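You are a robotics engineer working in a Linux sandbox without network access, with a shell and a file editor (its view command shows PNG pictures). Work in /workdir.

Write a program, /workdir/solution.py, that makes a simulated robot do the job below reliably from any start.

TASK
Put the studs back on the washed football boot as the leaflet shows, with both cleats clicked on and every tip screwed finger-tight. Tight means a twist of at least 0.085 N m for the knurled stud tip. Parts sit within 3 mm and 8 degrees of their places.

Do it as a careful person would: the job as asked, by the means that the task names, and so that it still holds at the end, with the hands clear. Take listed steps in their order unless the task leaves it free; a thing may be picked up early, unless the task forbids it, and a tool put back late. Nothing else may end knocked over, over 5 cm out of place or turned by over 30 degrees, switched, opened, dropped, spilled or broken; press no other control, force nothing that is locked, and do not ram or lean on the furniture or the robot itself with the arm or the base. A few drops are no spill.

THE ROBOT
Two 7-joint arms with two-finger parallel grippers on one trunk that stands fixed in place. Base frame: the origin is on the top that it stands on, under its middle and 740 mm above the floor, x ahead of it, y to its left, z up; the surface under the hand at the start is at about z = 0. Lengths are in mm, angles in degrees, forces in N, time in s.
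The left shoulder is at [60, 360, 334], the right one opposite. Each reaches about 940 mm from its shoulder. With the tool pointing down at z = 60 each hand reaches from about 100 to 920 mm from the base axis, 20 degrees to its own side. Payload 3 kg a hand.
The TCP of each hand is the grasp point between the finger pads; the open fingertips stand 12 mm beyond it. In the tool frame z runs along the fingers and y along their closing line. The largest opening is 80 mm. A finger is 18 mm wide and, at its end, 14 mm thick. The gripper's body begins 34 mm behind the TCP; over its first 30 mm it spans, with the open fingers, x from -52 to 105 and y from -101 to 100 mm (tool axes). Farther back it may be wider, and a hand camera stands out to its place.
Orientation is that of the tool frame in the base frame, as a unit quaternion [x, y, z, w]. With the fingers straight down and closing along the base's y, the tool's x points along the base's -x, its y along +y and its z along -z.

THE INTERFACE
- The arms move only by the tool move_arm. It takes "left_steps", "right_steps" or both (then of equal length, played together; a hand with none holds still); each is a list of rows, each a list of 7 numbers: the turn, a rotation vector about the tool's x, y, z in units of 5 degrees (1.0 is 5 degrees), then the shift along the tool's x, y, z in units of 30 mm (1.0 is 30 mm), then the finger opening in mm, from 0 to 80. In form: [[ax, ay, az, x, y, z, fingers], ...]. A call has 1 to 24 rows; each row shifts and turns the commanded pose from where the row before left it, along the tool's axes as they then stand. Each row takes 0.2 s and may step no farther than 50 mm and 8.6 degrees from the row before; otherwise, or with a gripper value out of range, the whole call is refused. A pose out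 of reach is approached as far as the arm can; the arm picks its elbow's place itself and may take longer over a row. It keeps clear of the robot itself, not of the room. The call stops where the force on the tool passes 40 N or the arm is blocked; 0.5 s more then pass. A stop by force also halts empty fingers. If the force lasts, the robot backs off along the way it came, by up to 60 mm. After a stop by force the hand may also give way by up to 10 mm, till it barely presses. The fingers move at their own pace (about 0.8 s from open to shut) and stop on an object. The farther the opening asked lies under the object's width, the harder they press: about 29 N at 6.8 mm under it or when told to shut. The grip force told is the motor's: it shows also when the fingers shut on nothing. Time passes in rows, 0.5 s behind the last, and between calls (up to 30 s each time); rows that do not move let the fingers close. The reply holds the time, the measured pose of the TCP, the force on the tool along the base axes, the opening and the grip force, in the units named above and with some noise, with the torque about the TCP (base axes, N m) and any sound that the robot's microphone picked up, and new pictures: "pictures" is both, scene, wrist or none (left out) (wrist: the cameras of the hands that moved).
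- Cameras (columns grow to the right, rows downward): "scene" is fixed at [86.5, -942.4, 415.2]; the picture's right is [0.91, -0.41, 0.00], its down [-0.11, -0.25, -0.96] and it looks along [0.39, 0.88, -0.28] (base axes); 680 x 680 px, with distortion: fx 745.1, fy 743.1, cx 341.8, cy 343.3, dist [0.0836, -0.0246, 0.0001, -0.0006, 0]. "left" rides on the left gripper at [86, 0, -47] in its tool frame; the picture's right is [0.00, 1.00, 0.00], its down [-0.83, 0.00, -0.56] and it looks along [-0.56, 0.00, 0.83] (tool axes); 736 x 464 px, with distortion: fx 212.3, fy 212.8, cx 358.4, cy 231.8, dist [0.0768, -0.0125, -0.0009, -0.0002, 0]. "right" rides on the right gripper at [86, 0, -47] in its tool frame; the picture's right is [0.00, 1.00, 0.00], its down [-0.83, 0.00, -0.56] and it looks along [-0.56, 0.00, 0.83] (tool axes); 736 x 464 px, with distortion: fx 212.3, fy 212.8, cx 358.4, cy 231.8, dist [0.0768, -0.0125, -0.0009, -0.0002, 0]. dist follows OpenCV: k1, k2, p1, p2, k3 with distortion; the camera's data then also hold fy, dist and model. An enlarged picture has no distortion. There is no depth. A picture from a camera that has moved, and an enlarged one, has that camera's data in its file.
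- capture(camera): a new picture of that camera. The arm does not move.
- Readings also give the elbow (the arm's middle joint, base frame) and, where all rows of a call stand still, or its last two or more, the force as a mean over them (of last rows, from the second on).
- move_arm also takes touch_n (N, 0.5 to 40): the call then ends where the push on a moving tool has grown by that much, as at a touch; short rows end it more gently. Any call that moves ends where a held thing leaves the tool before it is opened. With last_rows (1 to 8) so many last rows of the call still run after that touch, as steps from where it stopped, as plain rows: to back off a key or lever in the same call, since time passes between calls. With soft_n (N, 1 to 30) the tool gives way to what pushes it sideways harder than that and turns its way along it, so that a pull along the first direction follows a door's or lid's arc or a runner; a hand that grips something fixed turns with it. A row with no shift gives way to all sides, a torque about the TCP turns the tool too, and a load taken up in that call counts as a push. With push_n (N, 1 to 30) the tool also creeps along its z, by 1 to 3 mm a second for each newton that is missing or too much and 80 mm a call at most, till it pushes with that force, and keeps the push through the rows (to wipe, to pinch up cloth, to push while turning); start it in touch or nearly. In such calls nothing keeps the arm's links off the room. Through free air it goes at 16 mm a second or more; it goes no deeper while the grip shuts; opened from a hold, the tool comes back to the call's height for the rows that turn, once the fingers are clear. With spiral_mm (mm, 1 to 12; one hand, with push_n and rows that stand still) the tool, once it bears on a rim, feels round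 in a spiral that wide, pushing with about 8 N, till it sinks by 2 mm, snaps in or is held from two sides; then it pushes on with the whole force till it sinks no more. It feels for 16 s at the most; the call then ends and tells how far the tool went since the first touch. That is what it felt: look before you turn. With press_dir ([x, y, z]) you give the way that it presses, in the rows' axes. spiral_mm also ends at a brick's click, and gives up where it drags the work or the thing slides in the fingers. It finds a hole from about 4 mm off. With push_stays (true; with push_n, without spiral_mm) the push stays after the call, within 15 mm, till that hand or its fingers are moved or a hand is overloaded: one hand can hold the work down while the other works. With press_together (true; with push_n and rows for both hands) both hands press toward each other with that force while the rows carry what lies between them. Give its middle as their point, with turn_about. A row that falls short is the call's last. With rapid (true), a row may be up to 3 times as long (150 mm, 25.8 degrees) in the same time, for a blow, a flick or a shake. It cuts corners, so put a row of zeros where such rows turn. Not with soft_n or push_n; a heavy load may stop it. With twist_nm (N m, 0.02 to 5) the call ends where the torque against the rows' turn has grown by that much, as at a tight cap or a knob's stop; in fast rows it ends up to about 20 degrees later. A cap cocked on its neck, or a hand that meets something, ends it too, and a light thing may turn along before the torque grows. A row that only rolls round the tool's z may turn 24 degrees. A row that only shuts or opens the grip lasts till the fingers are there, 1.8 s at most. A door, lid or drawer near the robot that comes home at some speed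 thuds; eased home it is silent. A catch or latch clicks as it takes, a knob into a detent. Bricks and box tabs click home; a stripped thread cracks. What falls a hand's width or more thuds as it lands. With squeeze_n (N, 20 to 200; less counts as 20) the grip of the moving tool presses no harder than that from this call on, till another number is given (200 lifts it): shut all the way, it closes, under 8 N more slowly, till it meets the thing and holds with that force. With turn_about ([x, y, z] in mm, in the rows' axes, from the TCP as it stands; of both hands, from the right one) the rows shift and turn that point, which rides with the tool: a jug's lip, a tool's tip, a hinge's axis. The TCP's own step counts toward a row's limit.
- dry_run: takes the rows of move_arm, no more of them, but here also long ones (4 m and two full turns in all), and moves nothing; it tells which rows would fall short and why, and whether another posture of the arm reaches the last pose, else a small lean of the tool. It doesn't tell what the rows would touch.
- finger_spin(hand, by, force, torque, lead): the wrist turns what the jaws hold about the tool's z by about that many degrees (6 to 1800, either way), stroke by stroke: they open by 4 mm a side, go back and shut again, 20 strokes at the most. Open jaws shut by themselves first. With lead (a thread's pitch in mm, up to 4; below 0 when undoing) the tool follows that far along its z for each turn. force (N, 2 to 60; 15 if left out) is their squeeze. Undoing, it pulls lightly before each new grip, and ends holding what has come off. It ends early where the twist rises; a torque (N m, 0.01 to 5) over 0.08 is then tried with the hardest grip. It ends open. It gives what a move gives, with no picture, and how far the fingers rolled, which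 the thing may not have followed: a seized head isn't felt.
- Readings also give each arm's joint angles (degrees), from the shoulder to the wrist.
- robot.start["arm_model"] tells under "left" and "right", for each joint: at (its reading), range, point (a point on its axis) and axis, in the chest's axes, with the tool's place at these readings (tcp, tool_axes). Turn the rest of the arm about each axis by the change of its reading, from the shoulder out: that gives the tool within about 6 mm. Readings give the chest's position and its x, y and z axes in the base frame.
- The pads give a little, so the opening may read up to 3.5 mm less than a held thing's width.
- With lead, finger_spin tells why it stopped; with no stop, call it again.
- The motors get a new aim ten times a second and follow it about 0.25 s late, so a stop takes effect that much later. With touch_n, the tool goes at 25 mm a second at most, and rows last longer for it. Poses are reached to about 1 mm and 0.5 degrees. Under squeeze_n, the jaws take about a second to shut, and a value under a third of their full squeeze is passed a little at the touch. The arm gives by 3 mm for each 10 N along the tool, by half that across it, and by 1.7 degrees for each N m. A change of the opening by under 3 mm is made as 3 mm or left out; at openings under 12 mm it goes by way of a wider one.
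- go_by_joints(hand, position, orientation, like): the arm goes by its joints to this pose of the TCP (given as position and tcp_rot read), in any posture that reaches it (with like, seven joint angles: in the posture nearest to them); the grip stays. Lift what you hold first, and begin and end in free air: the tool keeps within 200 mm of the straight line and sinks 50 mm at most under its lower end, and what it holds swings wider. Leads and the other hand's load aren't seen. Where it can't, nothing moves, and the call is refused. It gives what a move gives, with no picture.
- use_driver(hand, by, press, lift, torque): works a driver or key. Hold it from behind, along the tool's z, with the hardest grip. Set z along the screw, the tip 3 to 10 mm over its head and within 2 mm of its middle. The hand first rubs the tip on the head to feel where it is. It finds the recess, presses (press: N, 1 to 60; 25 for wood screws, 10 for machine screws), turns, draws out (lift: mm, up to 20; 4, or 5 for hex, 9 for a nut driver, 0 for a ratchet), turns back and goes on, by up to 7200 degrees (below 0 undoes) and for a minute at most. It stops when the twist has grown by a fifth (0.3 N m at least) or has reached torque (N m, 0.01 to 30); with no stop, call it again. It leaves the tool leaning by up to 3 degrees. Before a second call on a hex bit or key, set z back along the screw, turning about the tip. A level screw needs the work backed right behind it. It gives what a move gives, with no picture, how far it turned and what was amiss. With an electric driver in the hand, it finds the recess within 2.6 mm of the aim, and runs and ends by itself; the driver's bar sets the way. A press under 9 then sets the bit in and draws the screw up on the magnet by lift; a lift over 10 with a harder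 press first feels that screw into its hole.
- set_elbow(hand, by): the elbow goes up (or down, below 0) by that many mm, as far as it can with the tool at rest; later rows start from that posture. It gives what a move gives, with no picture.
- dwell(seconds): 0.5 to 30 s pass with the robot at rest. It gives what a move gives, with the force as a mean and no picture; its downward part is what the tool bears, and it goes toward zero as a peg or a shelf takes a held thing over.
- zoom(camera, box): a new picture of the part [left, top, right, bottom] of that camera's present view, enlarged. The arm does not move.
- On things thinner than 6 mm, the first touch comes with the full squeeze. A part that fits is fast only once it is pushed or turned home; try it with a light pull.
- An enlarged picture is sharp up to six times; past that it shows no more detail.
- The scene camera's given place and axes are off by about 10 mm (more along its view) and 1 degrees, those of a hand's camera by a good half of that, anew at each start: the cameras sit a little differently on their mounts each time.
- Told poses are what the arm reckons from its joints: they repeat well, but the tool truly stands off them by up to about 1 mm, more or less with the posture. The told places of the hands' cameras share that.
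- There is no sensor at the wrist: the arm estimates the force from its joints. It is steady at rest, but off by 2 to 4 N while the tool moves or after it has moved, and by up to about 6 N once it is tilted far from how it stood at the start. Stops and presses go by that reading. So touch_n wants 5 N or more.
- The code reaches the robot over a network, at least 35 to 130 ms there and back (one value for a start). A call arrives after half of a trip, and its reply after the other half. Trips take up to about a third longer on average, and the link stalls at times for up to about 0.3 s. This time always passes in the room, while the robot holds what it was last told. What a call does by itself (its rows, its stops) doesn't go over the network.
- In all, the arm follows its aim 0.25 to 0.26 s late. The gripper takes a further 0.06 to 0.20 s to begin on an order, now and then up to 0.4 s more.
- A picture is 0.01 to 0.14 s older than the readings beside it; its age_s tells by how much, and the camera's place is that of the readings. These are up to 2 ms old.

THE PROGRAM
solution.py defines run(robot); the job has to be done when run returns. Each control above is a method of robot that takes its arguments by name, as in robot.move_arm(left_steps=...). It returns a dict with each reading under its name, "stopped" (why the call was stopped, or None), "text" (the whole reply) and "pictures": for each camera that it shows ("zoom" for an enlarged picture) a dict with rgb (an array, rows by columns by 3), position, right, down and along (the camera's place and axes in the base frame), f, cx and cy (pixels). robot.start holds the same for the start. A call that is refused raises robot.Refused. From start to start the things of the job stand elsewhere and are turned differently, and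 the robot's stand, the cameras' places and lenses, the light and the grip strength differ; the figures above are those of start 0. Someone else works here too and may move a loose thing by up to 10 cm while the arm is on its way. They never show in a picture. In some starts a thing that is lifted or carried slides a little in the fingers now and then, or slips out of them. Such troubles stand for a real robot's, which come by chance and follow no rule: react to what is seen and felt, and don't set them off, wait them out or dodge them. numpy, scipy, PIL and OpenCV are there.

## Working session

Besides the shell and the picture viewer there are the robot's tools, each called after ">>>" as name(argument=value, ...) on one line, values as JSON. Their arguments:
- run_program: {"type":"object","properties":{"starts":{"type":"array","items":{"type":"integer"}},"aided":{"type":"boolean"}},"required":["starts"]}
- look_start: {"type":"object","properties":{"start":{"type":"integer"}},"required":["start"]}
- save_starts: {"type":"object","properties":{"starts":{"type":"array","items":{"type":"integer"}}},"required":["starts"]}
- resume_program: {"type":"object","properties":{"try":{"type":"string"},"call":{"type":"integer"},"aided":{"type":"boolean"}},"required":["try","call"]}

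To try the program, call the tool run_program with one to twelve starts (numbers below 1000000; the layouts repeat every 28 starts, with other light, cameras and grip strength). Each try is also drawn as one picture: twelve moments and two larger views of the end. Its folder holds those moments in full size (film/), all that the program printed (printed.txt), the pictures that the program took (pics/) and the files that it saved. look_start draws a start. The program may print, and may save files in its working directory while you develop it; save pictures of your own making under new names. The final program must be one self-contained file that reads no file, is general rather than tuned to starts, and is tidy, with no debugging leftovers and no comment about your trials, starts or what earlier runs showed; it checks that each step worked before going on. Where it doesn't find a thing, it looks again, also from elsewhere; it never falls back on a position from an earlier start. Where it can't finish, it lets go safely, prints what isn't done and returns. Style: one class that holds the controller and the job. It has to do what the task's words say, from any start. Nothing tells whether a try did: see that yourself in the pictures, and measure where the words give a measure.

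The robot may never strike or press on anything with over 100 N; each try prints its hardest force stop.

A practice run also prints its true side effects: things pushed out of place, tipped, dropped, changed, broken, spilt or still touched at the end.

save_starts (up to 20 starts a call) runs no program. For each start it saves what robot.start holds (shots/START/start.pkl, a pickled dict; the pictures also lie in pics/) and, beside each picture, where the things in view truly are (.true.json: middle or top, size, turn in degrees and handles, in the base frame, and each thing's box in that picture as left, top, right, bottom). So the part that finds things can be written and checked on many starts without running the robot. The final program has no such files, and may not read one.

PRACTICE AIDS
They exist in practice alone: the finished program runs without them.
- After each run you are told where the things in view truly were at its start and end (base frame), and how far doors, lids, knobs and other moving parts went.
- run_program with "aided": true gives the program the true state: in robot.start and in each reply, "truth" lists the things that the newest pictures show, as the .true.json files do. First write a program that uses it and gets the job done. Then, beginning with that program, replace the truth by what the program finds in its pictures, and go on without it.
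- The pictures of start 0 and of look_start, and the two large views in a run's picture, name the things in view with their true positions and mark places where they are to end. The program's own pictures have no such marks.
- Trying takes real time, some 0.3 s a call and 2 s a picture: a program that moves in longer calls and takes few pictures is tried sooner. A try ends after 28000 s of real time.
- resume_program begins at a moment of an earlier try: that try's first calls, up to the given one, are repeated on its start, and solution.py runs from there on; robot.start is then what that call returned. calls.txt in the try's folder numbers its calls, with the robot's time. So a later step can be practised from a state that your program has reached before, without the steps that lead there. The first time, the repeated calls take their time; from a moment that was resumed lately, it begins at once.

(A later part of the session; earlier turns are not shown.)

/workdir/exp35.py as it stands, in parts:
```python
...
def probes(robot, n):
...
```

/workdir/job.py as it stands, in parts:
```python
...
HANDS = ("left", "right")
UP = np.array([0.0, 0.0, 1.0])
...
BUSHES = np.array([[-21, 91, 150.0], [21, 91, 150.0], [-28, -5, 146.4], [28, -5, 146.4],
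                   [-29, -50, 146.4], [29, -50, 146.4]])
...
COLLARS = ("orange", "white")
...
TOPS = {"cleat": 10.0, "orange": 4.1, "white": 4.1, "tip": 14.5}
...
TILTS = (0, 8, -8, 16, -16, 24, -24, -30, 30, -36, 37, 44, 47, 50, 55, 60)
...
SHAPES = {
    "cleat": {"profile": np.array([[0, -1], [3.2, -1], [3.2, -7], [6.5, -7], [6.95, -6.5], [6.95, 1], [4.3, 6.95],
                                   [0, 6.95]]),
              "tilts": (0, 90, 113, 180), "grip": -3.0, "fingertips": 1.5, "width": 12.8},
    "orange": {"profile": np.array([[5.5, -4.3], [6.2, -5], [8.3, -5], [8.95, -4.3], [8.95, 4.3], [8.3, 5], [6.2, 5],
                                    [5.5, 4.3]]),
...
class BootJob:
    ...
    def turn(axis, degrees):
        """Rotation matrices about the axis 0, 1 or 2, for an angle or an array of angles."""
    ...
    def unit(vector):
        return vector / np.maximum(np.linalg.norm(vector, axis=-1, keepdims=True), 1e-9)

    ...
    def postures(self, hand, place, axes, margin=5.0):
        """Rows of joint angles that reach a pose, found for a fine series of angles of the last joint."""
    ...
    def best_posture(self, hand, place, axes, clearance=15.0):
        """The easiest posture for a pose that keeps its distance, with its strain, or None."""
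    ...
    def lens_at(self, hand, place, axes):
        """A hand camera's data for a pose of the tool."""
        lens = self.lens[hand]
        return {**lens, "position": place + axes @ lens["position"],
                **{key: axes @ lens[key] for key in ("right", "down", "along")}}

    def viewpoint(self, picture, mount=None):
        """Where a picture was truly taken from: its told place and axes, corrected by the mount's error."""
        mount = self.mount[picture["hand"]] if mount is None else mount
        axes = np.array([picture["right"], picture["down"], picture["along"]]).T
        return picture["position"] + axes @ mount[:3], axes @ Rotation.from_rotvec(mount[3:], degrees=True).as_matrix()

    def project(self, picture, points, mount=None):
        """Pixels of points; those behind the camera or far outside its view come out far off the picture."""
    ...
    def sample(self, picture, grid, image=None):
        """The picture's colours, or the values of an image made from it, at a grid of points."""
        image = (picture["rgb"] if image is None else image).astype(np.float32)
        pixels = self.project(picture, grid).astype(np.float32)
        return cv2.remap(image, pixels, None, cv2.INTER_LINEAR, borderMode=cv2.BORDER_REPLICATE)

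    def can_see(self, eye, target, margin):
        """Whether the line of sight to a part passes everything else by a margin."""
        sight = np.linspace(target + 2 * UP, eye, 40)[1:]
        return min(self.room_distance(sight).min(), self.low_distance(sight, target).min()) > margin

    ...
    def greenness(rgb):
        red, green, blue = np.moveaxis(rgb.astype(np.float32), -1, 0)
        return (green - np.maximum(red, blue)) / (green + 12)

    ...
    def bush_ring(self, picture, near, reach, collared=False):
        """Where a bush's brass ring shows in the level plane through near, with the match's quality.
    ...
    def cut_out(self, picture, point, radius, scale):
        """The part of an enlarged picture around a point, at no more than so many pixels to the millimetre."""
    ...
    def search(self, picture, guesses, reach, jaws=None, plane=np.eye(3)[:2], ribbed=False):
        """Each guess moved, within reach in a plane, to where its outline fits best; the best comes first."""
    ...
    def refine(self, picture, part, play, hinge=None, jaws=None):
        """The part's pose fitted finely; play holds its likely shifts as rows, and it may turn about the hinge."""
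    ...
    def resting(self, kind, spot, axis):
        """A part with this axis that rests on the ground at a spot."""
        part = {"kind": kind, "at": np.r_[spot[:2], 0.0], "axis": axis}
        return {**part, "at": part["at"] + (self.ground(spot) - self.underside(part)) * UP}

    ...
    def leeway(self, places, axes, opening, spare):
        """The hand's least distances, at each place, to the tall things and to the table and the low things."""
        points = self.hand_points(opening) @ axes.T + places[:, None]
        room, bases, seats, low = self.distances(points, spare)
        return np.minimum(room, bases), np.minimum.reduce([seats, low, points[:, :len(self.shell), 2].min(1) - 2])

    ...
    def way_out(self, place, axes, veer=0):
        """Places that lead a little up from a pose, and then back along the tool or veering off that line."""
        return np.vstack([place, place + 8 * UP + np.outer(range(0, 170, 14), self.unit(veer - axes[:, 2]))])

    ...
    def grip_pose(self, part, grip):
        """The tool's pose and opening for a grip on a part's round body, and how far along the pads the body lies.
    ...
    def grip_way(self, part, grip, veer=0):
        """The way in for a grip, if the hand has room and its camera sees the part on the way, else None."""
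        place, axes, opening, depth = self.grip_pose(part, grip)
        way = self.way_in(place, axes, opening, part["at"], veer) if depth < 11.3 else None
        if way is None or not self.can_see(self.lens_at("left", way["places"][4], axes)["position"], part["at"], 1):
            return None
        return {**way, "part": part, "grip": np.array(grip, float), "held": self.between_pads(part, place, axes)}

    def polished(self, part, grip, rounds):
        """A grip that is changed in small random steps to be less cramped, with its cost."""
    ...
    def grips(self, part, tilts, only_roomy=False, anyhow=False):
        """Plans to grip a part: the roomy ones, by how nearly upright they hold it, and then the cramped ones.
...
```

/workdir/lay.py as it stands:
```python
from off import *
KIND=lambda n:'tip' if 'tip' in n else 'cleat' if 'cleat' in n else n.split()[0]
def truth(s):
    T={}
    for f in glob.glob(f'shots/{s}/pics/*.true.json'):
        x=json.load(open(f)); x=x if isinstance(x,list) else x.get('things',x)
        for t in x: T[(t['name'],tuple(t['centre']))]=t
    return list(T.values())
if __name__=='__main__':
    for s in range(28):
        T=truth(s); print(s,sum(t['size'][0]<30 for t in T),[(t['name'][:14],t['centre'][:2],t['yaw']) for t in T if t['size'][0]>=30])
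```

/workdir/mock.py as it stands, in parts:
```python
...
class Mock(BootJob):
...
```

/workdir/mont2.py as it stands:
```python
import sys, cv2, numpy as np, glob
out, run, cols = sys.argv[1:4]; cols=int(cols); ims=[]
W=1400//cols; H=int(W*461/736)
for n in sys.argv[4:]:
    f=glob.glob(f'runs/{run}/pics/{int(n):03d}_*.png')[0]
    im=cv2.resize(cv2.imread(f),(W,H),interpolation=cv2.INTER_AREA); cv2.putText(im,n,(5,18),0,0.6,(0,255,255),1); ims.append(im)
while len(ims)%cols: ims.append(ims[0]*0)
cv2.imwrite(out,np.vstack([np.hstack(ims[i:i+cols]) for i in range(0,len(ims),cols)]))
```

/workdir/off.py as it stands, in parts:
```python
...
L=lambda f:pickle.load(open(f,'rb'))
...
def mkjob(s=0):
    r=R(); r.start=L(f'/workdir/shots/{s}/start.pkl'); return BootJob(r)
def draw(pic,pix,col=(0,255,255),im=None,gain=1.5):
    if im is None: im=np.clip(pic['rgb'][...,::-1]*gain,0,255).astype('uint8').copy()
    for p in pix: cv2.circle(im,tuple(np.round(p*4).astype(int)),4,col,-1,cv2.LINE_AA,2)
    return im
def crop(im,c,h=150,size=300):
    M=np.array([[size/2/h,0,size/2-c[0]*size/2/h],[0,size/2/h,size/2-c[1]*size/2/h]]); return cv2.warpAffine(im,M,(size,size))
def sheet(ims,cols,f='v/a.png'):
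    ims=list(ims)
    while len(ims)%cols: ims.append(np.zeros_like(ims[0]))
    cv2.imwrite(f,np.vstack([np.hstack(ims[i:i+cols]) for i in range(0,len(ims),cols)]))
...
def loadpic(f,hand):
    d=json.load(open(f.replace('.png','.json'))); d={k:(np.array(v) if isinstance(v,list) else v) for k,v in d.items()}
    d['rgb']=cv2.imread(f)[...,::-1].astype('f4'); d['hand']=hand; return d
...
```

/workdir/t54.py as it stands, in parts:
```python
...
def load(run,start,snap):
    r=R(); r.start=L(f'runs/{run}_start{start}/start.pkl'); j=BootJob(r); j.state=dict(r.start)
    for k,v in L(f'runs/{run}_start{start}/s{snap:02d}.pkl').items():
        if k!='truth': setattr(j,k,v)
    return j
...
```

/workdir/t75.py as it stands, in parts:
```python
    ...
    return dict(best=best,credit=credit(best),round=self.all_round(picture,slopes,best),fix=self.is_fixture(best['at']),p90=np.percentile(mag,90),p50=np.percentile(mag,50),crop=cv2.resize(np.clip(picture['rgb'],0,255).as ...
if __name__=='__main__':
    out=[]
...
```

```bash
cd /workdir && python mont2.py /tmp/a.png 054_start221 4 1004 1024 1037 1038 1039 1040 1045 1049 1059 1244 1254 1273 1283 1455 1456 1457 && python mont2.py /tmp/b.png 054_start210 4 1023 1026 1029 1033 1036 1039 1043 1046 1049 1052 1055 1058 1426 1464 1473 1483 && python -c "
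import cv2,numpy as np
cv2.imwrite('/tmp/a.png',np.vstack([cv2.imread('/tmp/a.png'),cv2.imread('/tmp/b.png')]))"
```

```text
(no output)
```

View /tmp/a.png

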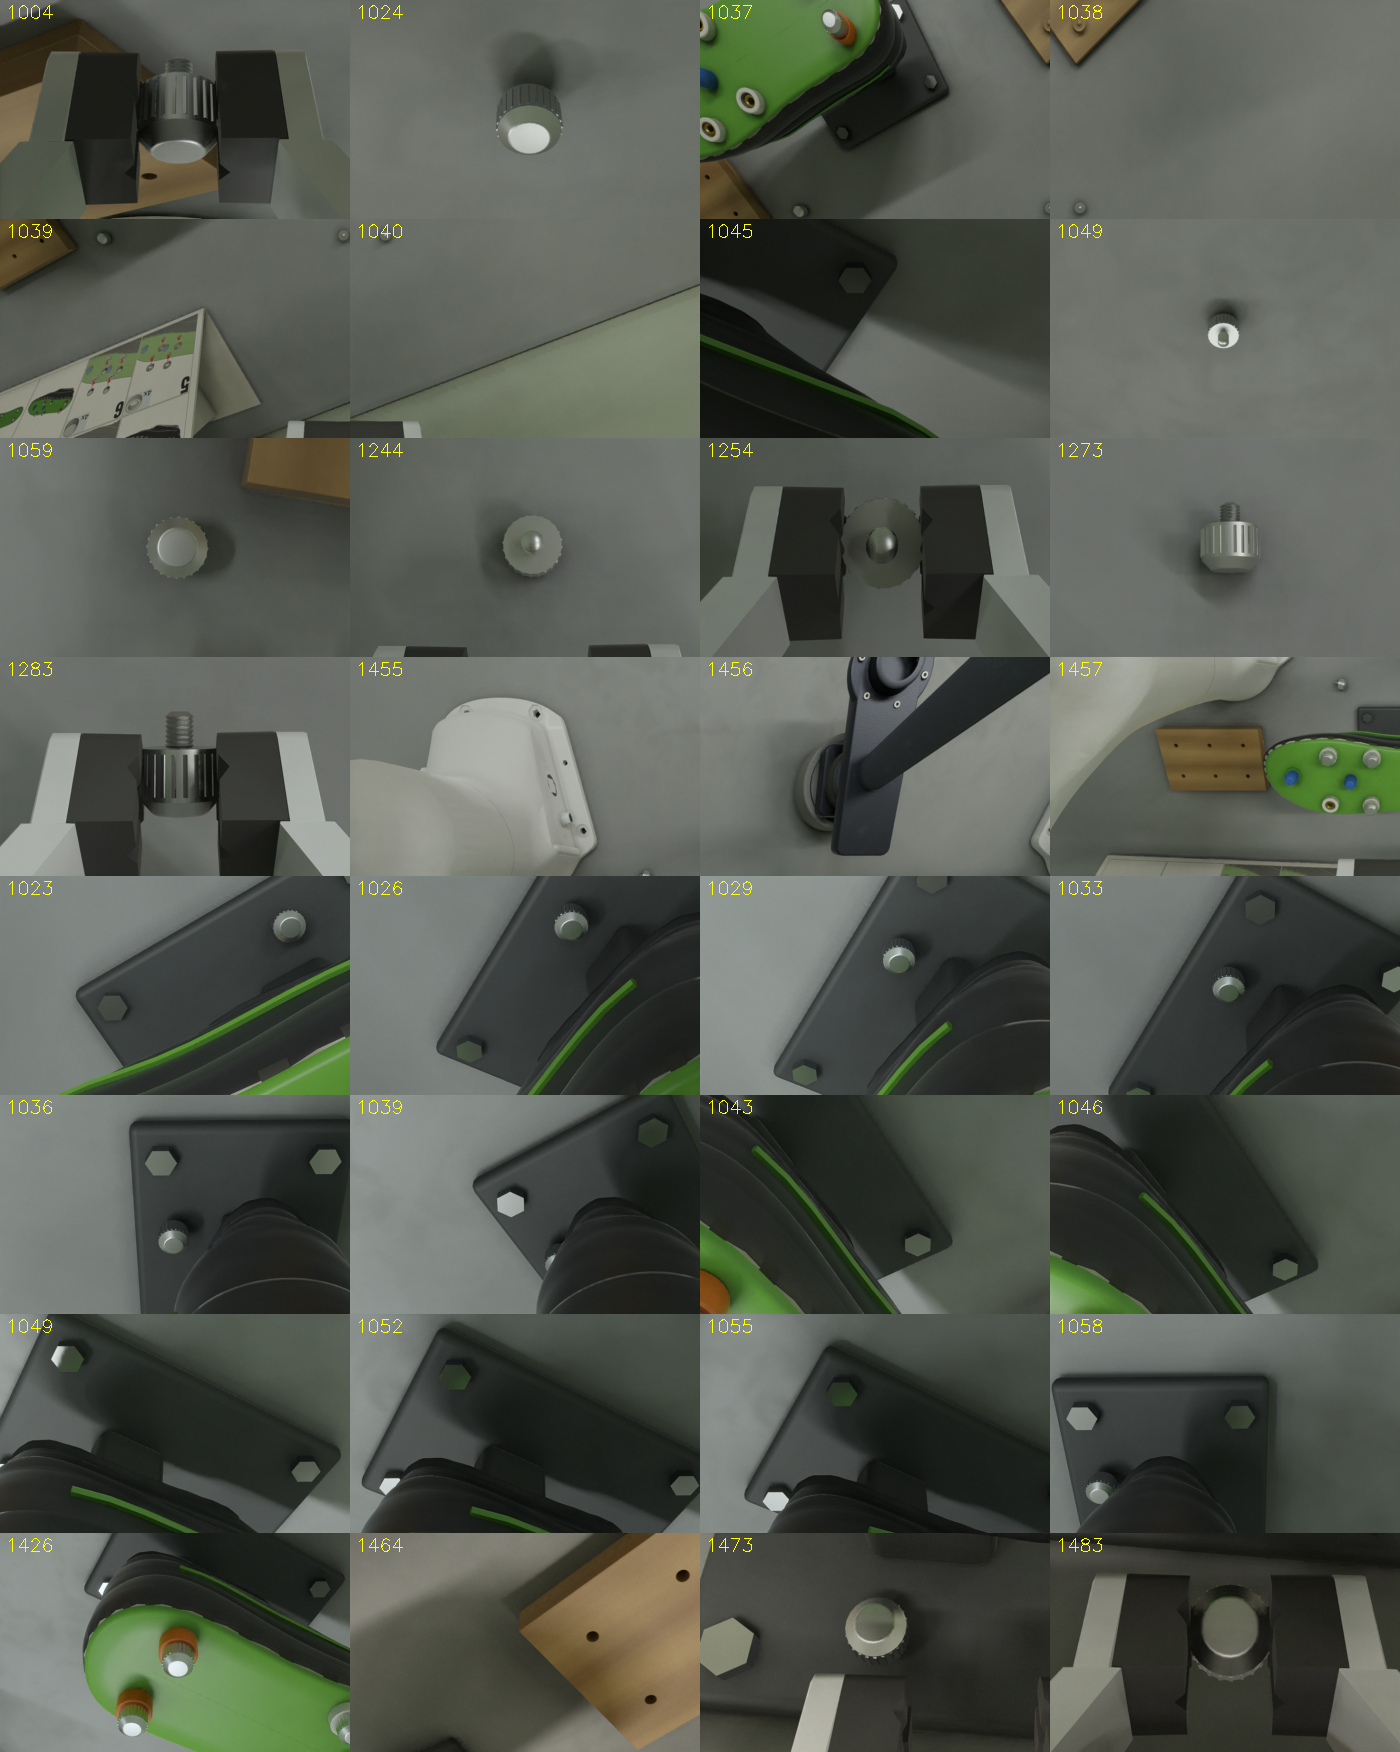

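```bash
cd /workdir && python mont2.py /tmp/a.png 054_start221 4 118 121 130 134 139 146 157 165 168 178 186 187 188 189 196 205 226 227 228 229 233 242 250 251 252 253 261 271 290 301 312 329; sed -n '100,200p' runs/054_start221/calls.txt | awk '{printf "%s:%d:%s ", $1,$2,substr($4,1,1)}'
```

```text
100:140:g 101:141:d 102:142:z 103:145:g 104:147:g 105:149:g 106:152:g 107:155:g 108:156:d 109:156:z 110:159:g 111:161:g 112:162:d 113:162:z 114:164:g 115:167:g 116:168:d 117:168:z 118:171:g 119:173:g 120:176:g 121:177:g 122:178:d 123:178:z 124:182:g 125:183:g 126:185:g 127:187:g 128:191:g 129:193:g 130:194:g 131:195:d 132:195:z 133:198:g 134:200:g 135:202:g 136:205:g 137:207:g 138:208:d 139:208:z 140:211:g 141:212:d 142:212:z 143:245:m 144:247:g 145:249:g 146:252:g 147:255:g 148:257:g 149:262:m 150:262:z 151:268:m 152:272:g 153:274:g 154:277:g 155:280:g 156:281:d 157:281:z 158:281:z 159:281:z 160:281:z 161:288:g 162:290:g 163:292:g 164:293:g 165:295:d 166:295:z 167:326:m 168:328:g 169:330:g 170:333:g 171:335:g 172:336:g 173:337:m 174:337:z 175:340:m 176:341:m 177:342:m 178:343:m 179:344:m 180:345:m 181:346:m 182:347:m 183:348:m 184:350:g 185:351:g 186:353:g 187:355:g 188:357:g 189:359:g 190:362:g 191:364:g 192:365:d 193:365:z 194:365:z 195:365:z 196:366:z 197:371:g 198:373:g 199:374:d 200:374:z 
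```

View /tmp/a.png

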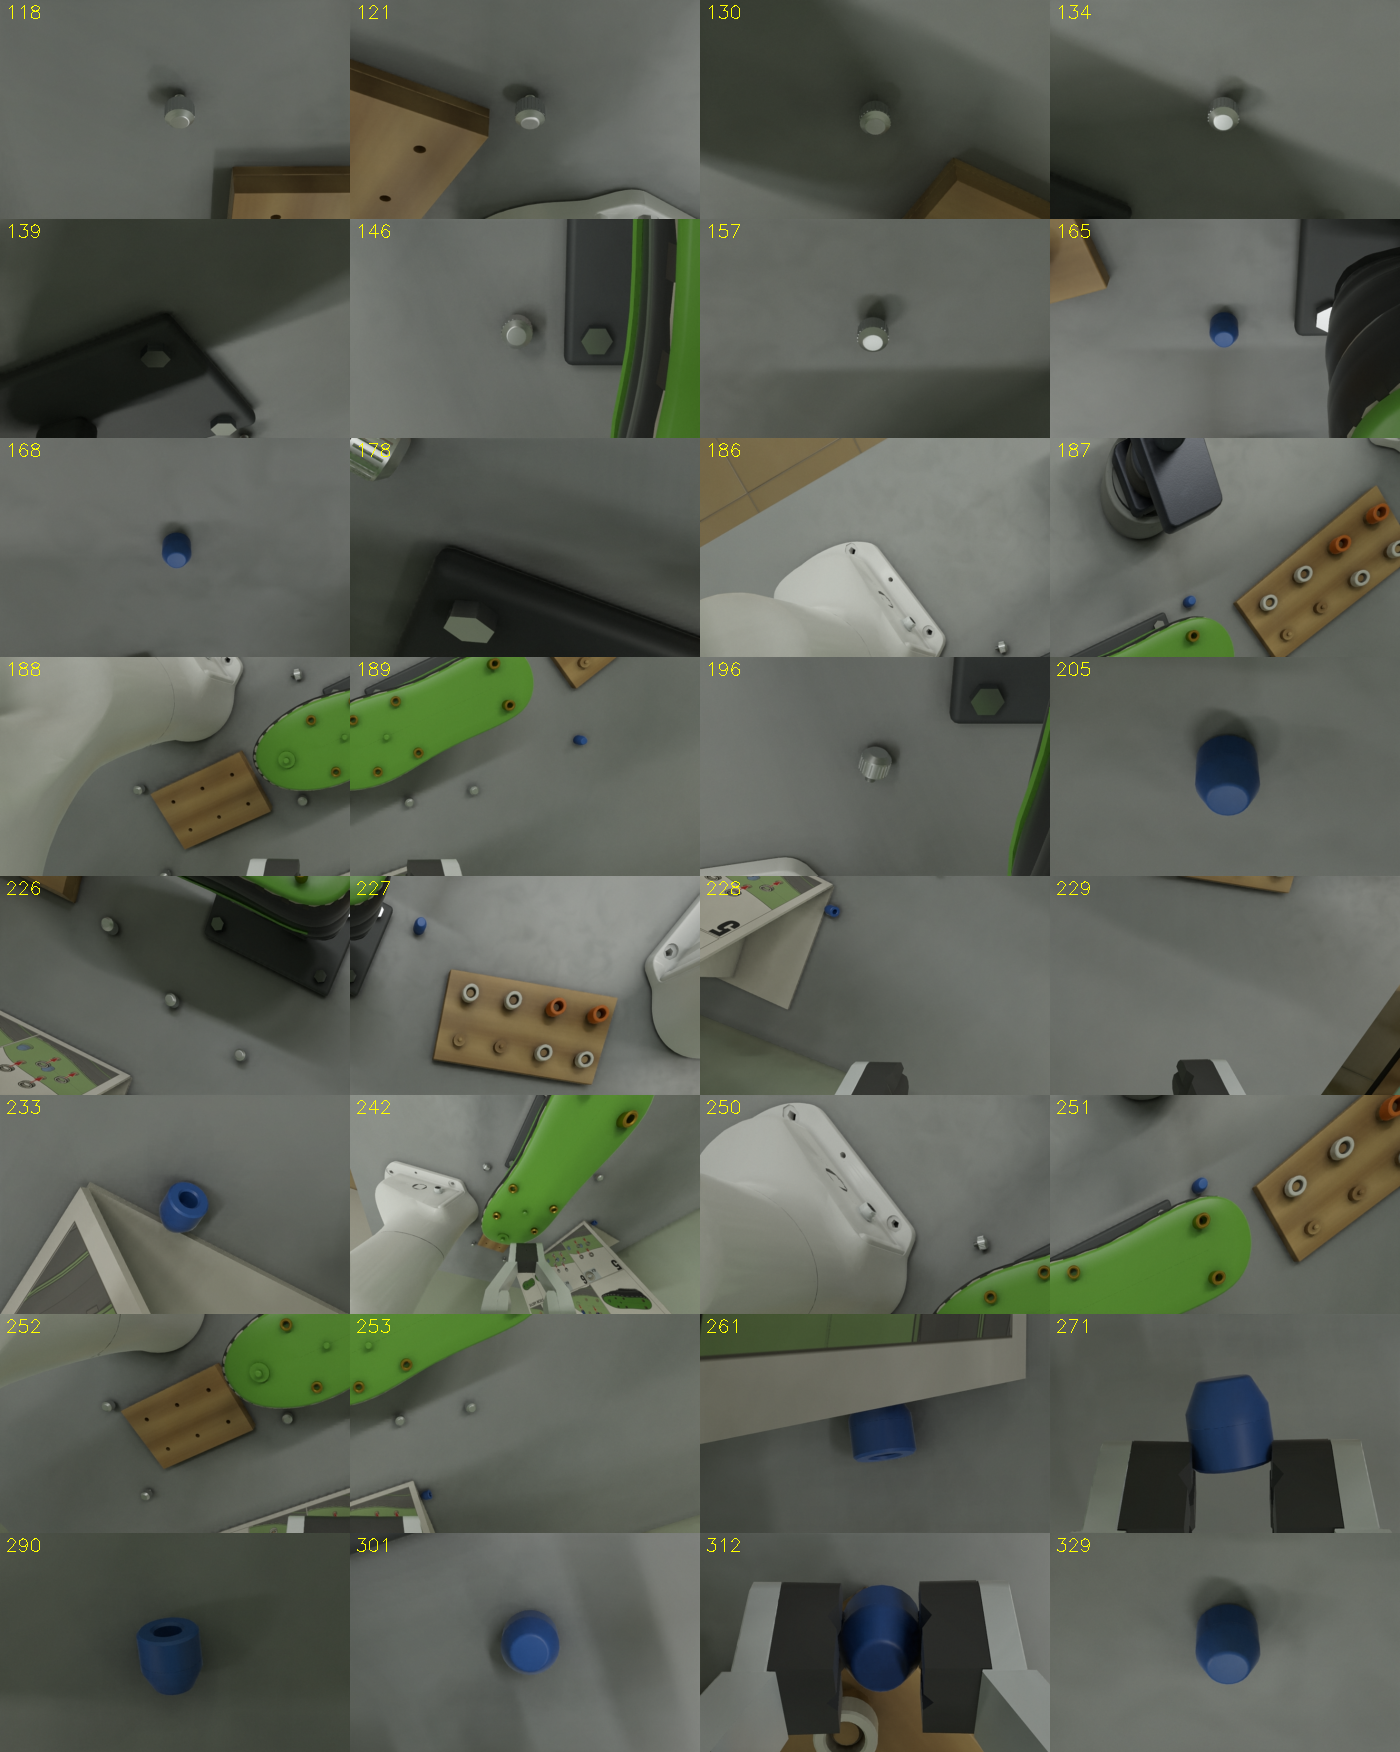

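```bash
cd /workdir
ls runs/039_start*/probes.pkl runs/038_start*/probes.pkl; ls exp*.py | tr '\n' ' '; grep -l dry_run exp*.py; cat off.py; python - <<'E'
import pickle,glob
for f in glob.glob('/workdir/runs/039_start*/probes.pkl')[:1]:
    P=pickle.load(open(f,'rb')); print(len(P)); print(str(P[0])[:900]); print(str(P[-1])[:900])
E
```

```text
runs/038_start0/probes.pkl
runs/038_start1/probes.pkl
runs/039_start0/probes.pkl
runs/039_start1/probes.pkl
runs/039_start2/probes.pkl
runs/039_start3/probes.pkl
exp1.py exp2.py exp20.py exp21.py exp22.py exp23.py exp24.py exp3.py exp30.py exp31.py exp32.py exp33.py exp34.py exp35.py exp4.py exp41.py exp43.py exp45.py exp5.py exp50.py exp50h.py exp51.py exp52.py exp53.py exp54.py exp6.py exp33.py
exp34.py
exp35.py
import pickle, cv2, numpy as np, importlib, glob, time
from job import *
np.set_printoptions(suppress=True, precision=2, linewidth=160)
L=lambda f:pickle.load(open(f,'rb'))
class R: Refused=KeyboardInterrupt
def mkjob(s=0):
    r=R(); r.start=L(f'/workdir/shots/{s}/start.pkl'); return BootJob(r)
def draw(pic,pix,col=(0,255,255),im=None,gain=1.5):
    if im is None: im=np.clip(pic['rgb'][...,::-1]*gain,0,255).astype('uint8').copy()
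    for p in pix: cv2.circle(im,tuple(np.round(p*4).astype(int)),4,col,-1,cv2.LINE_AA,2)
    return im
def crop(im,c,h=150,size=300):
    M=np.array([[size/2/h,0,size/2-c[0]*size/2/h],[0,size/2/h,size/2-c[1]*size/2/h]]); return cv2.warpAffine(im,M,(size,size))
def sheet(ims,cols,f='v/a.png'):
    ims=list(ims)
    while len(ims)%cols: ims.append(np.zeros_like(ims[0]))
    cv2.imwrite(f,np.vstack([np.hstack(ims[i:i+cols]) for i in range(0,len(ims),cols)]))
import json, os
def loadpic(f,hand):
    d=json.load(open(f.replace('.png','.json'))); d={k:(np.array(v) if isinstance(v,list) else v) for k,v in d.items()}
    d['rgb']=cv2.imread(f)[...,::-1].astype('f4'); d['hand']=hand; return d
def load22(s,run='022'):
    d=L(f'/workdir/runs/{run}_start{s}/survey.pkl'); r=R(); r.start=d['start']; j=BootJob(r)
    for k in ('boot','leaflet','sole','mount','tint','boards'): setattr(j,k,d[k])
    for p in d['tiles']+[c[1] for c in d['close']]: p['rgb']=p['rgb'].astype('f4')
    return j,d
208
{'hand': 'left', 'name': 'own', 'poses': [(array([251.26095119, 418.77434094,  14.        ]), array([[ 9.39689362e-01, -2.63344849e-03, -3.42018957e-01],
       [-2.47463212e-03, -9.99996532e-01,  9.00692431e-04],
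       [-3.42020143e-01,  0.00000000e+00, -9.39692621e-01]])), (array([245.52312266, 417.02011072,  14.        ]), array([[ 9.39689362e-01, -2.63344849e-03, -3.42018957e-01],
       [-2.47463212e-03, -9.99996532e-01,  9.00692431e-04],
       [-3.42020143e-01,  0.00000000e+00, -9.39692621e-01]])), (array([239.78529412, 415.26588049,  14.        ]), array([[ 9.39689362e-01, -2.63344849e-03, -3.42018957e-01],
       [-2.47463212e-03, -9.99996532e-01,  9.00692431e-04],
       [-3.42020143e-01,  0.00000000e+00, -9.39692621e-01]])), (array([234.04746559, 413.51165026,  14.        ]), array([[ 9.39689362e-01, -2.63344849e-03, -3.42018957e-01],
       [-2.47463212e-03, -9.99996532e-01,
{'hand': 'left', 'name': 'own', 'poses': [(array([ 25.27036447, 163.3384494 ,  32.        ]), array([[-0.74481941, -0.51022093,  0.43002169],
       [-0.44186428,  0.86004337,  0.25511046],
       [-0.5       ,  0.        , -0.8660254 ]])), (array([ 26.31225353, 169.24729592,  32.        ]), array([[-0.74481941, -0.51022093,  0.43002169],
       [-0.44186428,  0.86004337,  0.25511046],
       [-0.5       ,  0.        , -0.8660254 ]])), (array([ 27.3541426 , 175.15614243,  32.        ]), array([[-0.74481941, -0.51022093,  0.43002169],
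       [-0.44186428,  0.86004337,  0.25511046],
       [-0.5       ,  0.        , -0.8660254 ]])), (array([ 28.39603166, 181.06498895,  32.        ]), array([[-0.74481941, -0.51022093,  0.43002169],
       [-0.44186428,  0.86004337,  0.25511046],
       [-0.5       ,  0.        , -0.8660254 ]])), (array([ 29.43792073, 186.97383547,  32.        ]), array([[-0
```

```bash
cd /workdir && cat exp35.py; cat > t82.py <<'E'
from off import *
import re
j=mkjob(0)
rows=[]
for f in sorted(glob.glob('runs/039_start*/probes.pkl'))+sorted(glob.glob('runs/038_start*/probes.pkl')):
    for p in L(f):
        rows.append(p)
print(rows[0].keys())
from collections import Counter
print(Counter(re.sub(r'[-\d.]+','#',p['text'])[:330] for p in rows).most_common(4))
E
python t82.py
```

```text
def rows_to(j, h, poses, w):
    here, now = j.pose(h); rows = []
    for place, axes in poses:
        rows.append([*Rotation.from_matrix(now.T @ axes).as_rotvec(degrees=True) / 5, *now.T @ (place - here) / 30, w]); here, now = place, axes
    return np.array(rows).tolist()
def probes(robot, n):
    j = Dev(robot); d = pickle.load(open('/workdir/db.pkl', 'rb'))[n]; j.boot, j.leaflet = d['boot'], d['leaflet']
    h = HANDS[n % 2]; o = j.other(h); dice = np.random.default_rng(n); out = []
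    j.fingers(h, 21)
    name = ('oth', 'own')[n // 2]
    c = {'own': j.shoulder[h], 'oth': j.shoulder[o]}[name] * [1, 1, 0]
    for phi0 in list(range(-20, 101, 10)) * 4:
        for _ in range(60):
            phi = -np.sign(c[1]) * phi0
            tilt = dice.choice([45, 45, 35, -30, -20]); yaw = phi + dice.uniform(-50, 50) + 180 * (tilt < 0)
            ax = j.attitude(yaw, tilt)
            if ax[:2, 2] @ (j.turn(2, phi) @ [1, 0, 0])[:2] > 0: ax = j.attitude(yaw + 180, tilt)
            post = j.best_posture(h, c + j.turn(2, phi) @ [200, 0, 230], ax)
            if post and post[1] < 4 and j.free_air(h, post[0])[0] > 10: break
        else: continue
        try: j.park(o, c + j.turn(2, phi) @ [200, 0, 0]); j.travel(h, post[0])
        except Trouble: continue
        for z, dphi, w in ((14, -3, 21), (14, 3, 21), (14, 3, 70), (32, 0, 21)):
            u = j.turn(2, phi + dphi) @ [1, 0, 0]
            poses = [(c + r * u + z * UP, ax) for r in np.linspace(200, 68, 23)]
            r = robot.dry_run(**{f'{h}_steps': rows_to(j, h, poses, w)})
            out.append(dict(hand=h, name=name, poses=poses, text=r['text'], joints=j.joints(h), other=j.joints(o), w=w, tilt=tilt))
    pickle.dump(out, open('probes.pkl', 'wb')); print(len(out))
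def run(robot):
    for n in (0, 1, 2, 3):
        if np.allclose(pickle.load(open(f'/workdir/shots/{n}/start.pkl', 'rb'))['right_position'], robot.start['right_position'], atol=.3): return probes(robot, n)
dict_keys(['hand', 'name', 'poses', 'text', 'joints', 'other', 'w', 'tilt'])
[('every row is in reach', 166), ("left hand would fall short: row #, #, #, #, #, #, #, #, #, #, #, # (row #: the arm would meet the robot's body; short by # mm and # degrees; no clear posture reaches the last pose from here)", 153), ("right hand would fall short: row #, #, #, #, #, #, #, #, #, #, #, # (row #: the arm would meet the robot's body; short by # mm and # degrees; no clear posture reaches the last pose from here)", 138), ("left hand would fall short: row #, #, #, #, #, #, #, #, #, #, # (row #: the arm would meet the robot's body; short by # mm and # degrees; no clear posture reaches the last pose from here)", 111)]
```

```bash
cd /workdir && cat > t82.py <<'E'
from off import *
import re
j=mkjob(0)
out=[]
for f in sorted(glob.glob('runs/039_start*/probes.pkl')):
    for p in L(f):
        m=re.search(r'row (\d+)',p['text'])
        if not m or "robot's body" not in p['text'] or p['w']!=21: continue
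        k=int(m[1])-1
        if k<1: continue
        place,ax=p['poses'][k]; place=(place+p['poses'][k-1][0])/2
        c=np.array([60,360*np.sign(place[1]),0])
        rad=lambda P: np.linalg.norm((P@ax.T+place-c)[:,:2],axis=1).min()
        fing=np.vstack([j.finger+[0,10.5,0],(j.finger+[0,10.5,0])*[1,-1,1]])
        u=j.unit((c-place)*[1,1,0]); off=np.degrees(np.arccos(np.clip(u@j.unit(ax[:,2]*[1,1,0]),-1,1)))
        out.append((p['tilt'],off,np.linalg.norm((place-c)[:2]),rad(fing),rad(j.shell),place[2]))
out=np.array(out)
for t in (45,35,-30,-20):
    for lo,hi in ((0,10),(10,20),(20,35),(35,60)):
        o=out[(out[:,0]==t)&(out[:,1]>=lo)&(out[:,1]<hi)]
        if len(o): print(t,lo,hi,len(o),'tcp',np.percentile(o[:,2],[0,50,100]).round(),'finger',np.percentile(o[:,3],[0,50,100]).round(),'shell',np.percentile(o[:,4],[0,50,100]).round())
E
python t82.py
```

```text
45 0 10 39 tcp [131. 131. 137.] finger [116. 117. 122.] shell [ 98.  99. 105.]
45 10 20 30 tcp [131. 137. 137.] finger [111. 118. 120.] shell [ 96. 102. 103.]
45 20 35 59 tcp [131. 137. 137.] finger [105. 112. 116.] shell [ 96. 102. 103.]
45 35 60 60 tcp [125. 131. 143.] finger [ 97. 103. 114.] shell [ 93.  99. 104.]
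35 0 10 27 tcp [149. 149. 155.] finger [133. 135. 140.] shell [ 98. 100. 105.]
35 10 20 16 tcp [149. 155. 155.] finger [129. 137. 138.] shell [ 98. 104. 104.]
35 20 35 42 tcp [143. 149. 155.] finger [118. 126. 134.] shell [ 94.  99. 105.]
35 35 60 43 tcp [131. 143. 149.] finger [104. 116. 123.] shell [ 89.  99. 105.]
-30 0 10 7 tcp [125. 125. 125.] finger [109. 111. 112.] shell [100. 102. 102.]
-30 10 20 6 tcp [125. 125. 125.] finger [106. 107. 109.] shell [98. 99. 99.]
-30 20 35 23 tcp [125. 131. 149.] finger [101. 107. 128.] shell [ 96. 102. 121.]
-30 35 60 36 tcp [125. 143. 179.] finger [100. 116. 151.] shell [ 92.  99. 133.]
-20 0 10 5 tcp [131. 137. 137.] finger [117. 123. 125.] shell [ 95. 101. 103.]
-20 10 20 6 tcp [137. 137. 137.] finger [118. 119. 122.] shell [ 99.  99. 101.]
-20 20 35 21 tcp [137. 137. 149.] finger [113. 116. 129.] shell [ 99.  99. 111.]
-20 35 60 18 tcp [137. 143. 155.] finger [112. 117. 128.] shell [ 89.  98. 100.]
```

```bash
cd /workdir && cat > t83.py <<'E'
import os
os.environ['OMP_NUM_THREADS']=os.environ['OPENBLAS_NUM_THREADS']='1'
from mock import *
j=Mock(25); j.loose=[]
print(j.boot,j.boards,j.leaflet)
def go(h):
    p={**j.resting('tip',np.array([107.,-203,0]),j.turn(2,h)@j.turn(1,90)@UP),'merit':2.}
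    j.loose=[p]; t=time.time()
    a=list(j.grips(p,TILTS)); b=list(j.grips(p,TILTS,anyhow=True))
    return h,[(x['hand'][0],x['grip'].round().tolist(),round(x['cost'],1)) for x in a[:1]],[(x['hand'][0],x['grip'].round().tolist(),round(x['cost'],1)) for x in b[:2]],round(time.time()-t)
from multiprocessing import Pool
with Pool(2) as P:
    for r in P.map(go,range(0,360,45)): print(r)
# best unconstrained grips
p={**j.resting('tip',np.array([107.,-203,0]),j.turn(2,0)@j.turn(1,90)@UP),'merit':2.}; j.loose=[p]
res=[]
for yaw in range(0,360,20):
    for tilt in (-30,0,25,45):
        c,g=j.polished(p,np.array([yaw,tilt,0,0,9.]),250); res.append((c,g))
for c,g in sorted(res,key=lambda x:x[0])[:8]:
    pl,ax,op,d=j.grip_pose(p,g); tall,low=j.leeway(j.way_out(pl,ax),ax,op,p['at'])
    w=j.grip_way(p,g); print(round(c,1),g.round(),round(d,1),tall[:6].round(),low[:3].round(),bool(w),j.can_see(j.lens_at('left',j.way_out(pl,ax)[4],ax)['position'],p['at'],1),[ (j.best_posture(h,pl,ax,8) or [0,None])[1] for h in HANDS],[len(j.postures(h,pl,ax)) for h in HANDS])
E
timeout 550 python t83.py
```

```text
[ 190. -150.    0.] {'peg board': array([190., 171., -74.]), 'block': array([ 220., -400.,  -90.])} [ 419.34 -414.66   -2.67]
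(0, [], [], 20)
(45, [], [], 20)
(90, [], [], 21)
(135, [], [], 22)
(180, [], [], 17)
(225, [], [], 18)
(270, [], [], 22)
(315, [], [], 22)
94.9 [145.  47. -13.  -6.   8.] 11.0 [-7. -6. -4. -2. -7. -5.] [ 1.  8. 17.] False True [None, None] [214, 103]
104.1 [140.  47.  -9.  -4.   8.] 11.0 [-8. -8. -6. -4. -0. -3.] [ 5. 11. 18.] False True [None, None] [259, 104]
125.7 [131.  49.  -1.  -1.   9.] 10.7 [-10.  -9.  -8.  -4.  -0.  -3.] [ 2. 10. 19.] False True [None, None] [287, 102]
159.8 [134.  46.  -3.  -2.  10.] 10.5 [-11. -10.  -9.  -6.  -2.   2.] [ 7. 15. 21.] False True [None, None] [308, 102]
200.2 [135.  41.  -2.  -1.   8.] 10.9 [-12. -11. -10.  -8.  -4.  -1.] [12. 16. 18.] False True [None, np.float64(2.7852034415489744)] [354, 45]
275.9 [146.  39.  -9.  -4.   8.] 11.0 [-12. -12.  -6.  -2.   2.   4.] [0. 0. 6.] False True [None, np.float64(3.1217812490627734)] [369, 35]
336.2 [315. -34.   1.  -1.   8.] 11.0 [-14. -14. -12. -11.  -8.  -4.] [ 0.  8. 20.] False True [None, np.float64(6.78061673633654)] [390, 9]
353.2 [320. -32.   4.   2.   8.] 10.6 [-13. -14. -12. -10.  -8.  -5.] [ 5. 13. 23.] False True [None, None] [373, 27]
```

```bash
cd /workdir
cat > t84.py <<'E'
import os
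os.environ['OMP_NUM_THREADS']=os.environ['OPENBLAS_NUM_THREADS']='1'
from off import *
j=mkjob(0)
def feats(j,pic,bush,kind):
    away=np.degrees(np.arctan2(*(bush-j.viewpoint(pic)[0])[1::-1]))
    flanks=np.array([j.turn(2,away+np.r_[-120:-59:5,60:121:5])@[r,0,TOPS['white']] for r in (6.7,7.3,7.9)])
    share=(j.greenness(j.sample(pic,bush+flanks))>0.08).mean()
    allr=np.array([j.turn(2,away+np.r_[0:360:5])@[r,0,TOPS['white']] for r in (6.7,7.3,7.9)])
    g=j.greenness(j.sample(pic,bush+allr))
    part={'kind':kind,'at':bush+(TOPS[kind]-SHAPES[kind]['profile'][:,1].max())*UP,'axis':UP}
    cut=j.cut_out(pic,bush,20,8)
    f=j.refine(cut,part,np.diag([.6,.6,.3]))
    return share,(g>.08).mean(),f['fit'],np.linalg.norm((f['at']-part['at'])[:2]),j.bush_ring(pic,bush,9,True)[1],j.bush_ring(pic,bush,9,False)[1]
def go(f):
    p=L(f); p['rgb']=p['rgb'].astype('f4'); h,seat=p['args']
    if not (BUSHES==seat).all(1).any(): return None
    j.mount=p['mount']; j.boot=p['sole'][h][:3]; j.boards={}
    kind='orange' if seat[1]>50 else 'white'
    return f,kind,p['width']<14.5,feats(j,p,p['result'],kind)
if __name__=='__main__':
    fs=[f for r in ('043','046','047','053') for f in sorted(glob.glob(f'runs/{r}_start*/k*_sight_seat.pkl'))]
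    from multiprocessing import Pool
    with Pool(2) as P: R_=[r for r in P.map(go,fs) if r]
    pickle.dump(R_,open('/tmp/collars.pkl','wb'))
    for kind in COLLARS:
        for on in (True,False):
            A=np.array([r[3] for r in R_ if r[1]==kind and r[2]==on]); print(kind,on,len(A)); print(np.percentile(A,[0,2,50,98,100],axis=0))
E
timeout 560 python t84.py; grep -h " bare .*True" runs/04[2367]_start*/log.txt runs/053_start*/log.txt | head
```

```text
orange True 97
[[0.   0.   0.3  0.16 0.77 0.35]
 [0.   0.   0.34 0.22 0.82 0.35]
 [0.   0.03 0.69 0.86 0.95 0.38]
 [0.05 0.17 0.75 1.31 0.96 0.41]
 [0.05 0.19 0.76 1.55 0.96 0.41]]
orange False 97
[[0.01 0.07 0.11 0.1  0.79 0.85]
 [0.46 0.41 0.12 0.16 0.85 0.89]
 [1.   0.82 0.18 0.53 0.92 0.91]
 [1.   0.87 0.22 0.84 0.95 0.93]
 [1.   0.88 0.23 1.03 0.95 0.93]]
white True 190
[[0.   0.   0.32 0.31 0.63 0.68]
 [0.   0.   0.59 0.4  0.73 0.71]
 [0.03 0.09 0.7  1.02 0.89 0.81]
 [0.11 0.24 0.73 1.52 0.93 0.89]
 [0.14 0.31 0.74 1.74 0.95 0.91]]
white False 193
[[0.71 0.39 0.14 0.13 0.66 0.81]
 [0.72 0.41 0.15 0.21 0.74 0.87]
 [0.99 0.65 0.21 0.48 0.88 0.91]
 [1.   0.87 0.26 0.74 0.95 0.94]
 [1.   0.88 0.28 0.82 0.96 0.95]]
1812      bare [ 270.  -150.   146.6] -> True  
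986    bare [317.8 -98.6 146.9] -> True  
1256    bare [268.8  45.3 145.9] -> True  
1040    bare [ 319.1 -100.4  147. ] -> True  
1126    bare [261.8  -0.9 147. ] -> True  
938    bare [ 213.1 -206.3  146.7] -> True  
```

```bash
cd /workdir && cat > t85.py <<'E'
from t84 import *
R_=L('/tmp/collars.pkl')
sel=sorted([r for r in R_ if not r[2]],key=lambda r:r[3][0])[:4]+sorted([r for r in R_ if r[2]],key=lambda r:r[3][2])[:5]+sorted([r for r in R_ if r[2]],key=lambda r:-r[3][1])[:3]+sorted([r for r in R_ if r[2]],key=lambda r:-r[3][3])[:3]
ims=[]
for f,kind,on,ft in sel:
    p=L(f); p['rgb']=p['rgb'].astype('f4'); j.mount=p['mount']; b=p['result']
    ring=np.array([j.turn(2,np.r_[0:360:10])@[r,0,z] for r,z in ((7.3,4.1),(2.6,0))]).reshape(-1,3)
    im=crop(draw(p,j.project(p,b+ring),gain=1.3),j.project(p,b),h=140,size=270)
    cv2.putText(im,f'{f[5:8]}_{f[14:17]} '+' '.join(f'{x:.2f}' for x in ft[:4]),(2,14),0,.42,(0,255,255),1); ims.append(im)
sheet(ims,5,'/tmp/a.png')
E
python t85.py
```

```text
(no output)
```

View /tmp/a.png

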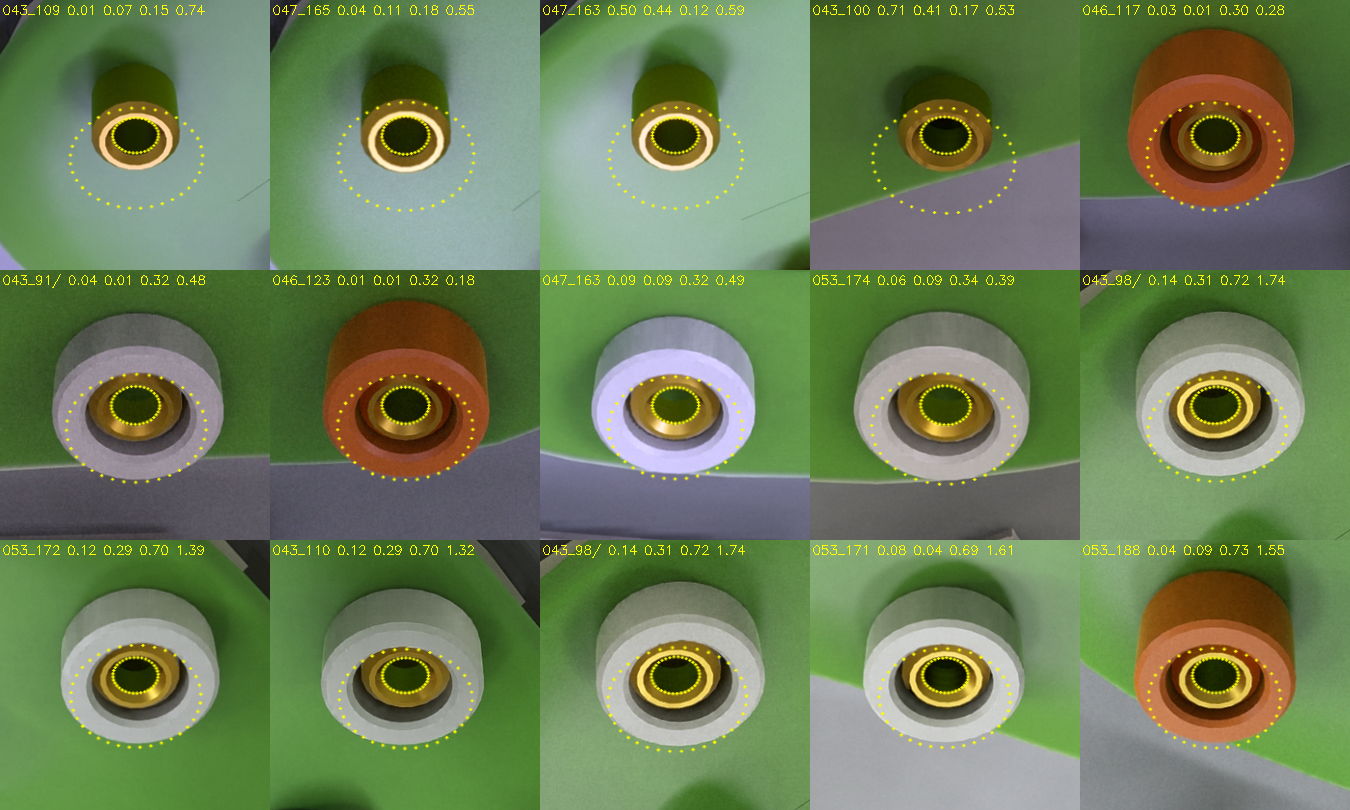

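```bash
cd /workdir && cat > t86.py <<'E'
from t84 import *
def fit(pic,bush,kind):
    part={'kind':kind,'at':bush+(TOPS[kind]-1-SHAPES[kind]['profile'][:,1].max())*UP,'axis':UP}
    g=j.search(pic,[part],2.0)[0]
    return g['fit'],j.refine(j.cut_out(pic,bush,20,8),g,np.diag([1,1,.5]))['fit']
def go2(r):
    p=L(r[0]); p['rgb']=p['rgb'].astype('f4'); j.mount=p['mount']; j.boot=p['sole'][p['args'][0]][:3]; j.boards={}
    return fit(p,p['result'],r[1])
if __name__=='__main__':
    R_=L('/tmp/collars.pkl')
    from multiprocessing import Pool
    with Pool(2) as P: F=np.array(P.map(go2,R_))
    for kind in COLLARS:
        for on in (True,False):
            A=F[[r[1]==kind and r[2]==on for r in R_]]; print(kind,on,len(A),np.percentile(A,[0,2,50,98,100],axis=0).T.tolist().__repr__()[:0],np.percentile(A,[0,2,50,98,100],axis=0).T.ravel())
    j.mount={h:np.zeros(6) for h in HANDS}; j.boot=np.array([900.,0,0]); j.boards={}
    for run,n,u,v,W in ((223,970,216,733-582,466),(223,988,1162-932,719-582,466),(223,1040,694-466,1600-1455,466),(222,865,521-350,335-219,350),(222,882,882-700,328-219,350),(222,945,525-350,991-876,350),(222,776,174,339-219,350),
                        (198,937,884-700,104,350),(198,991,525-350,321-219,350),(198,1044,180,553-438,350),(198,1202,1226-1050,553-438,350),(198,1307,527-350,775-657,350),(198,1450,1227-1050,773-657,350)):
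        p=loadpic(f'runs/054_start{run}/pics/{n}_zoom.png','left'); s=736/W
        ray=p['along']+p['right']*(u*s-p['cx'])/p['f']+p['down']*(v*s-p['cy'])/p['f']; b=p['position']+ray*(146.5-p['position'][2])/ray[2]
        print(run,n,np.round(fit(p,b,'white'),2),np.round(feats(j,p,b,'white'),2))
E
timeout 560 python t86.py
```

```text
orange True 97  [0.67 0.68 0.71 0.75 0.76 0.63 0.64 0.68 0.75 0.76]
orange False 97  [0.19 0.2  0.27 0.31 0.31 0.13 0.14 0.19 0.22 0.23]
white True 190  [0.69 0.71 0.75 0.77 0.79 0.65 0.66 0.69 0.72 0.73]
white False 193  [0.23 0.24 0.3  0.34 0.36 0.16 0.18 0.21 0.26 0.29]
223 970 [0.28 0.19] [1.   0.72 0.21 0.45 0.42 0.89]
223 988 [0.29 0.24] [0.97 0.77 0.22 0.89 0.46 0.89]
223 1040 [0.3  0.22] [1.   0.8  0.21 0.63 0.42 0.88]
222 865 [0.23 0.19] [0.97 0.81 0.18 0.94 0.94 0.79]
222 882 [0.33 0.23] [0.53 0.5  0.23 0.76 0.92 0.85]
222 945 [0.26 0.24] [0.82 0.84 0.21 0.7  0.87 0.79]
222 776 [0.65 0.44] [0.   0.06 0.45 0.56 0.64 0.75]
198 937 [0.35 0.28] [0.44 0.48 0.23 1.   0.17 0.4 ]
198 991 [0.39 0.31] [0.44 0.46 0.29 1.24 0.14 0.38]
198 1044 [0.42 0.38] [0.5  0.32 0.23 0.55 0.18 0.45]
198 1202 [0.56 0.41] [0.45 0.4  0.35 1.08 0.42 0.52]
198 1307 [0.58 0.41] [0.31 0.43 0.4  0.63 0.74 0.57]
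198 1450 [0.6  0.42] [0.32 0.22 0.42 0.72 0.94 0.77]
```

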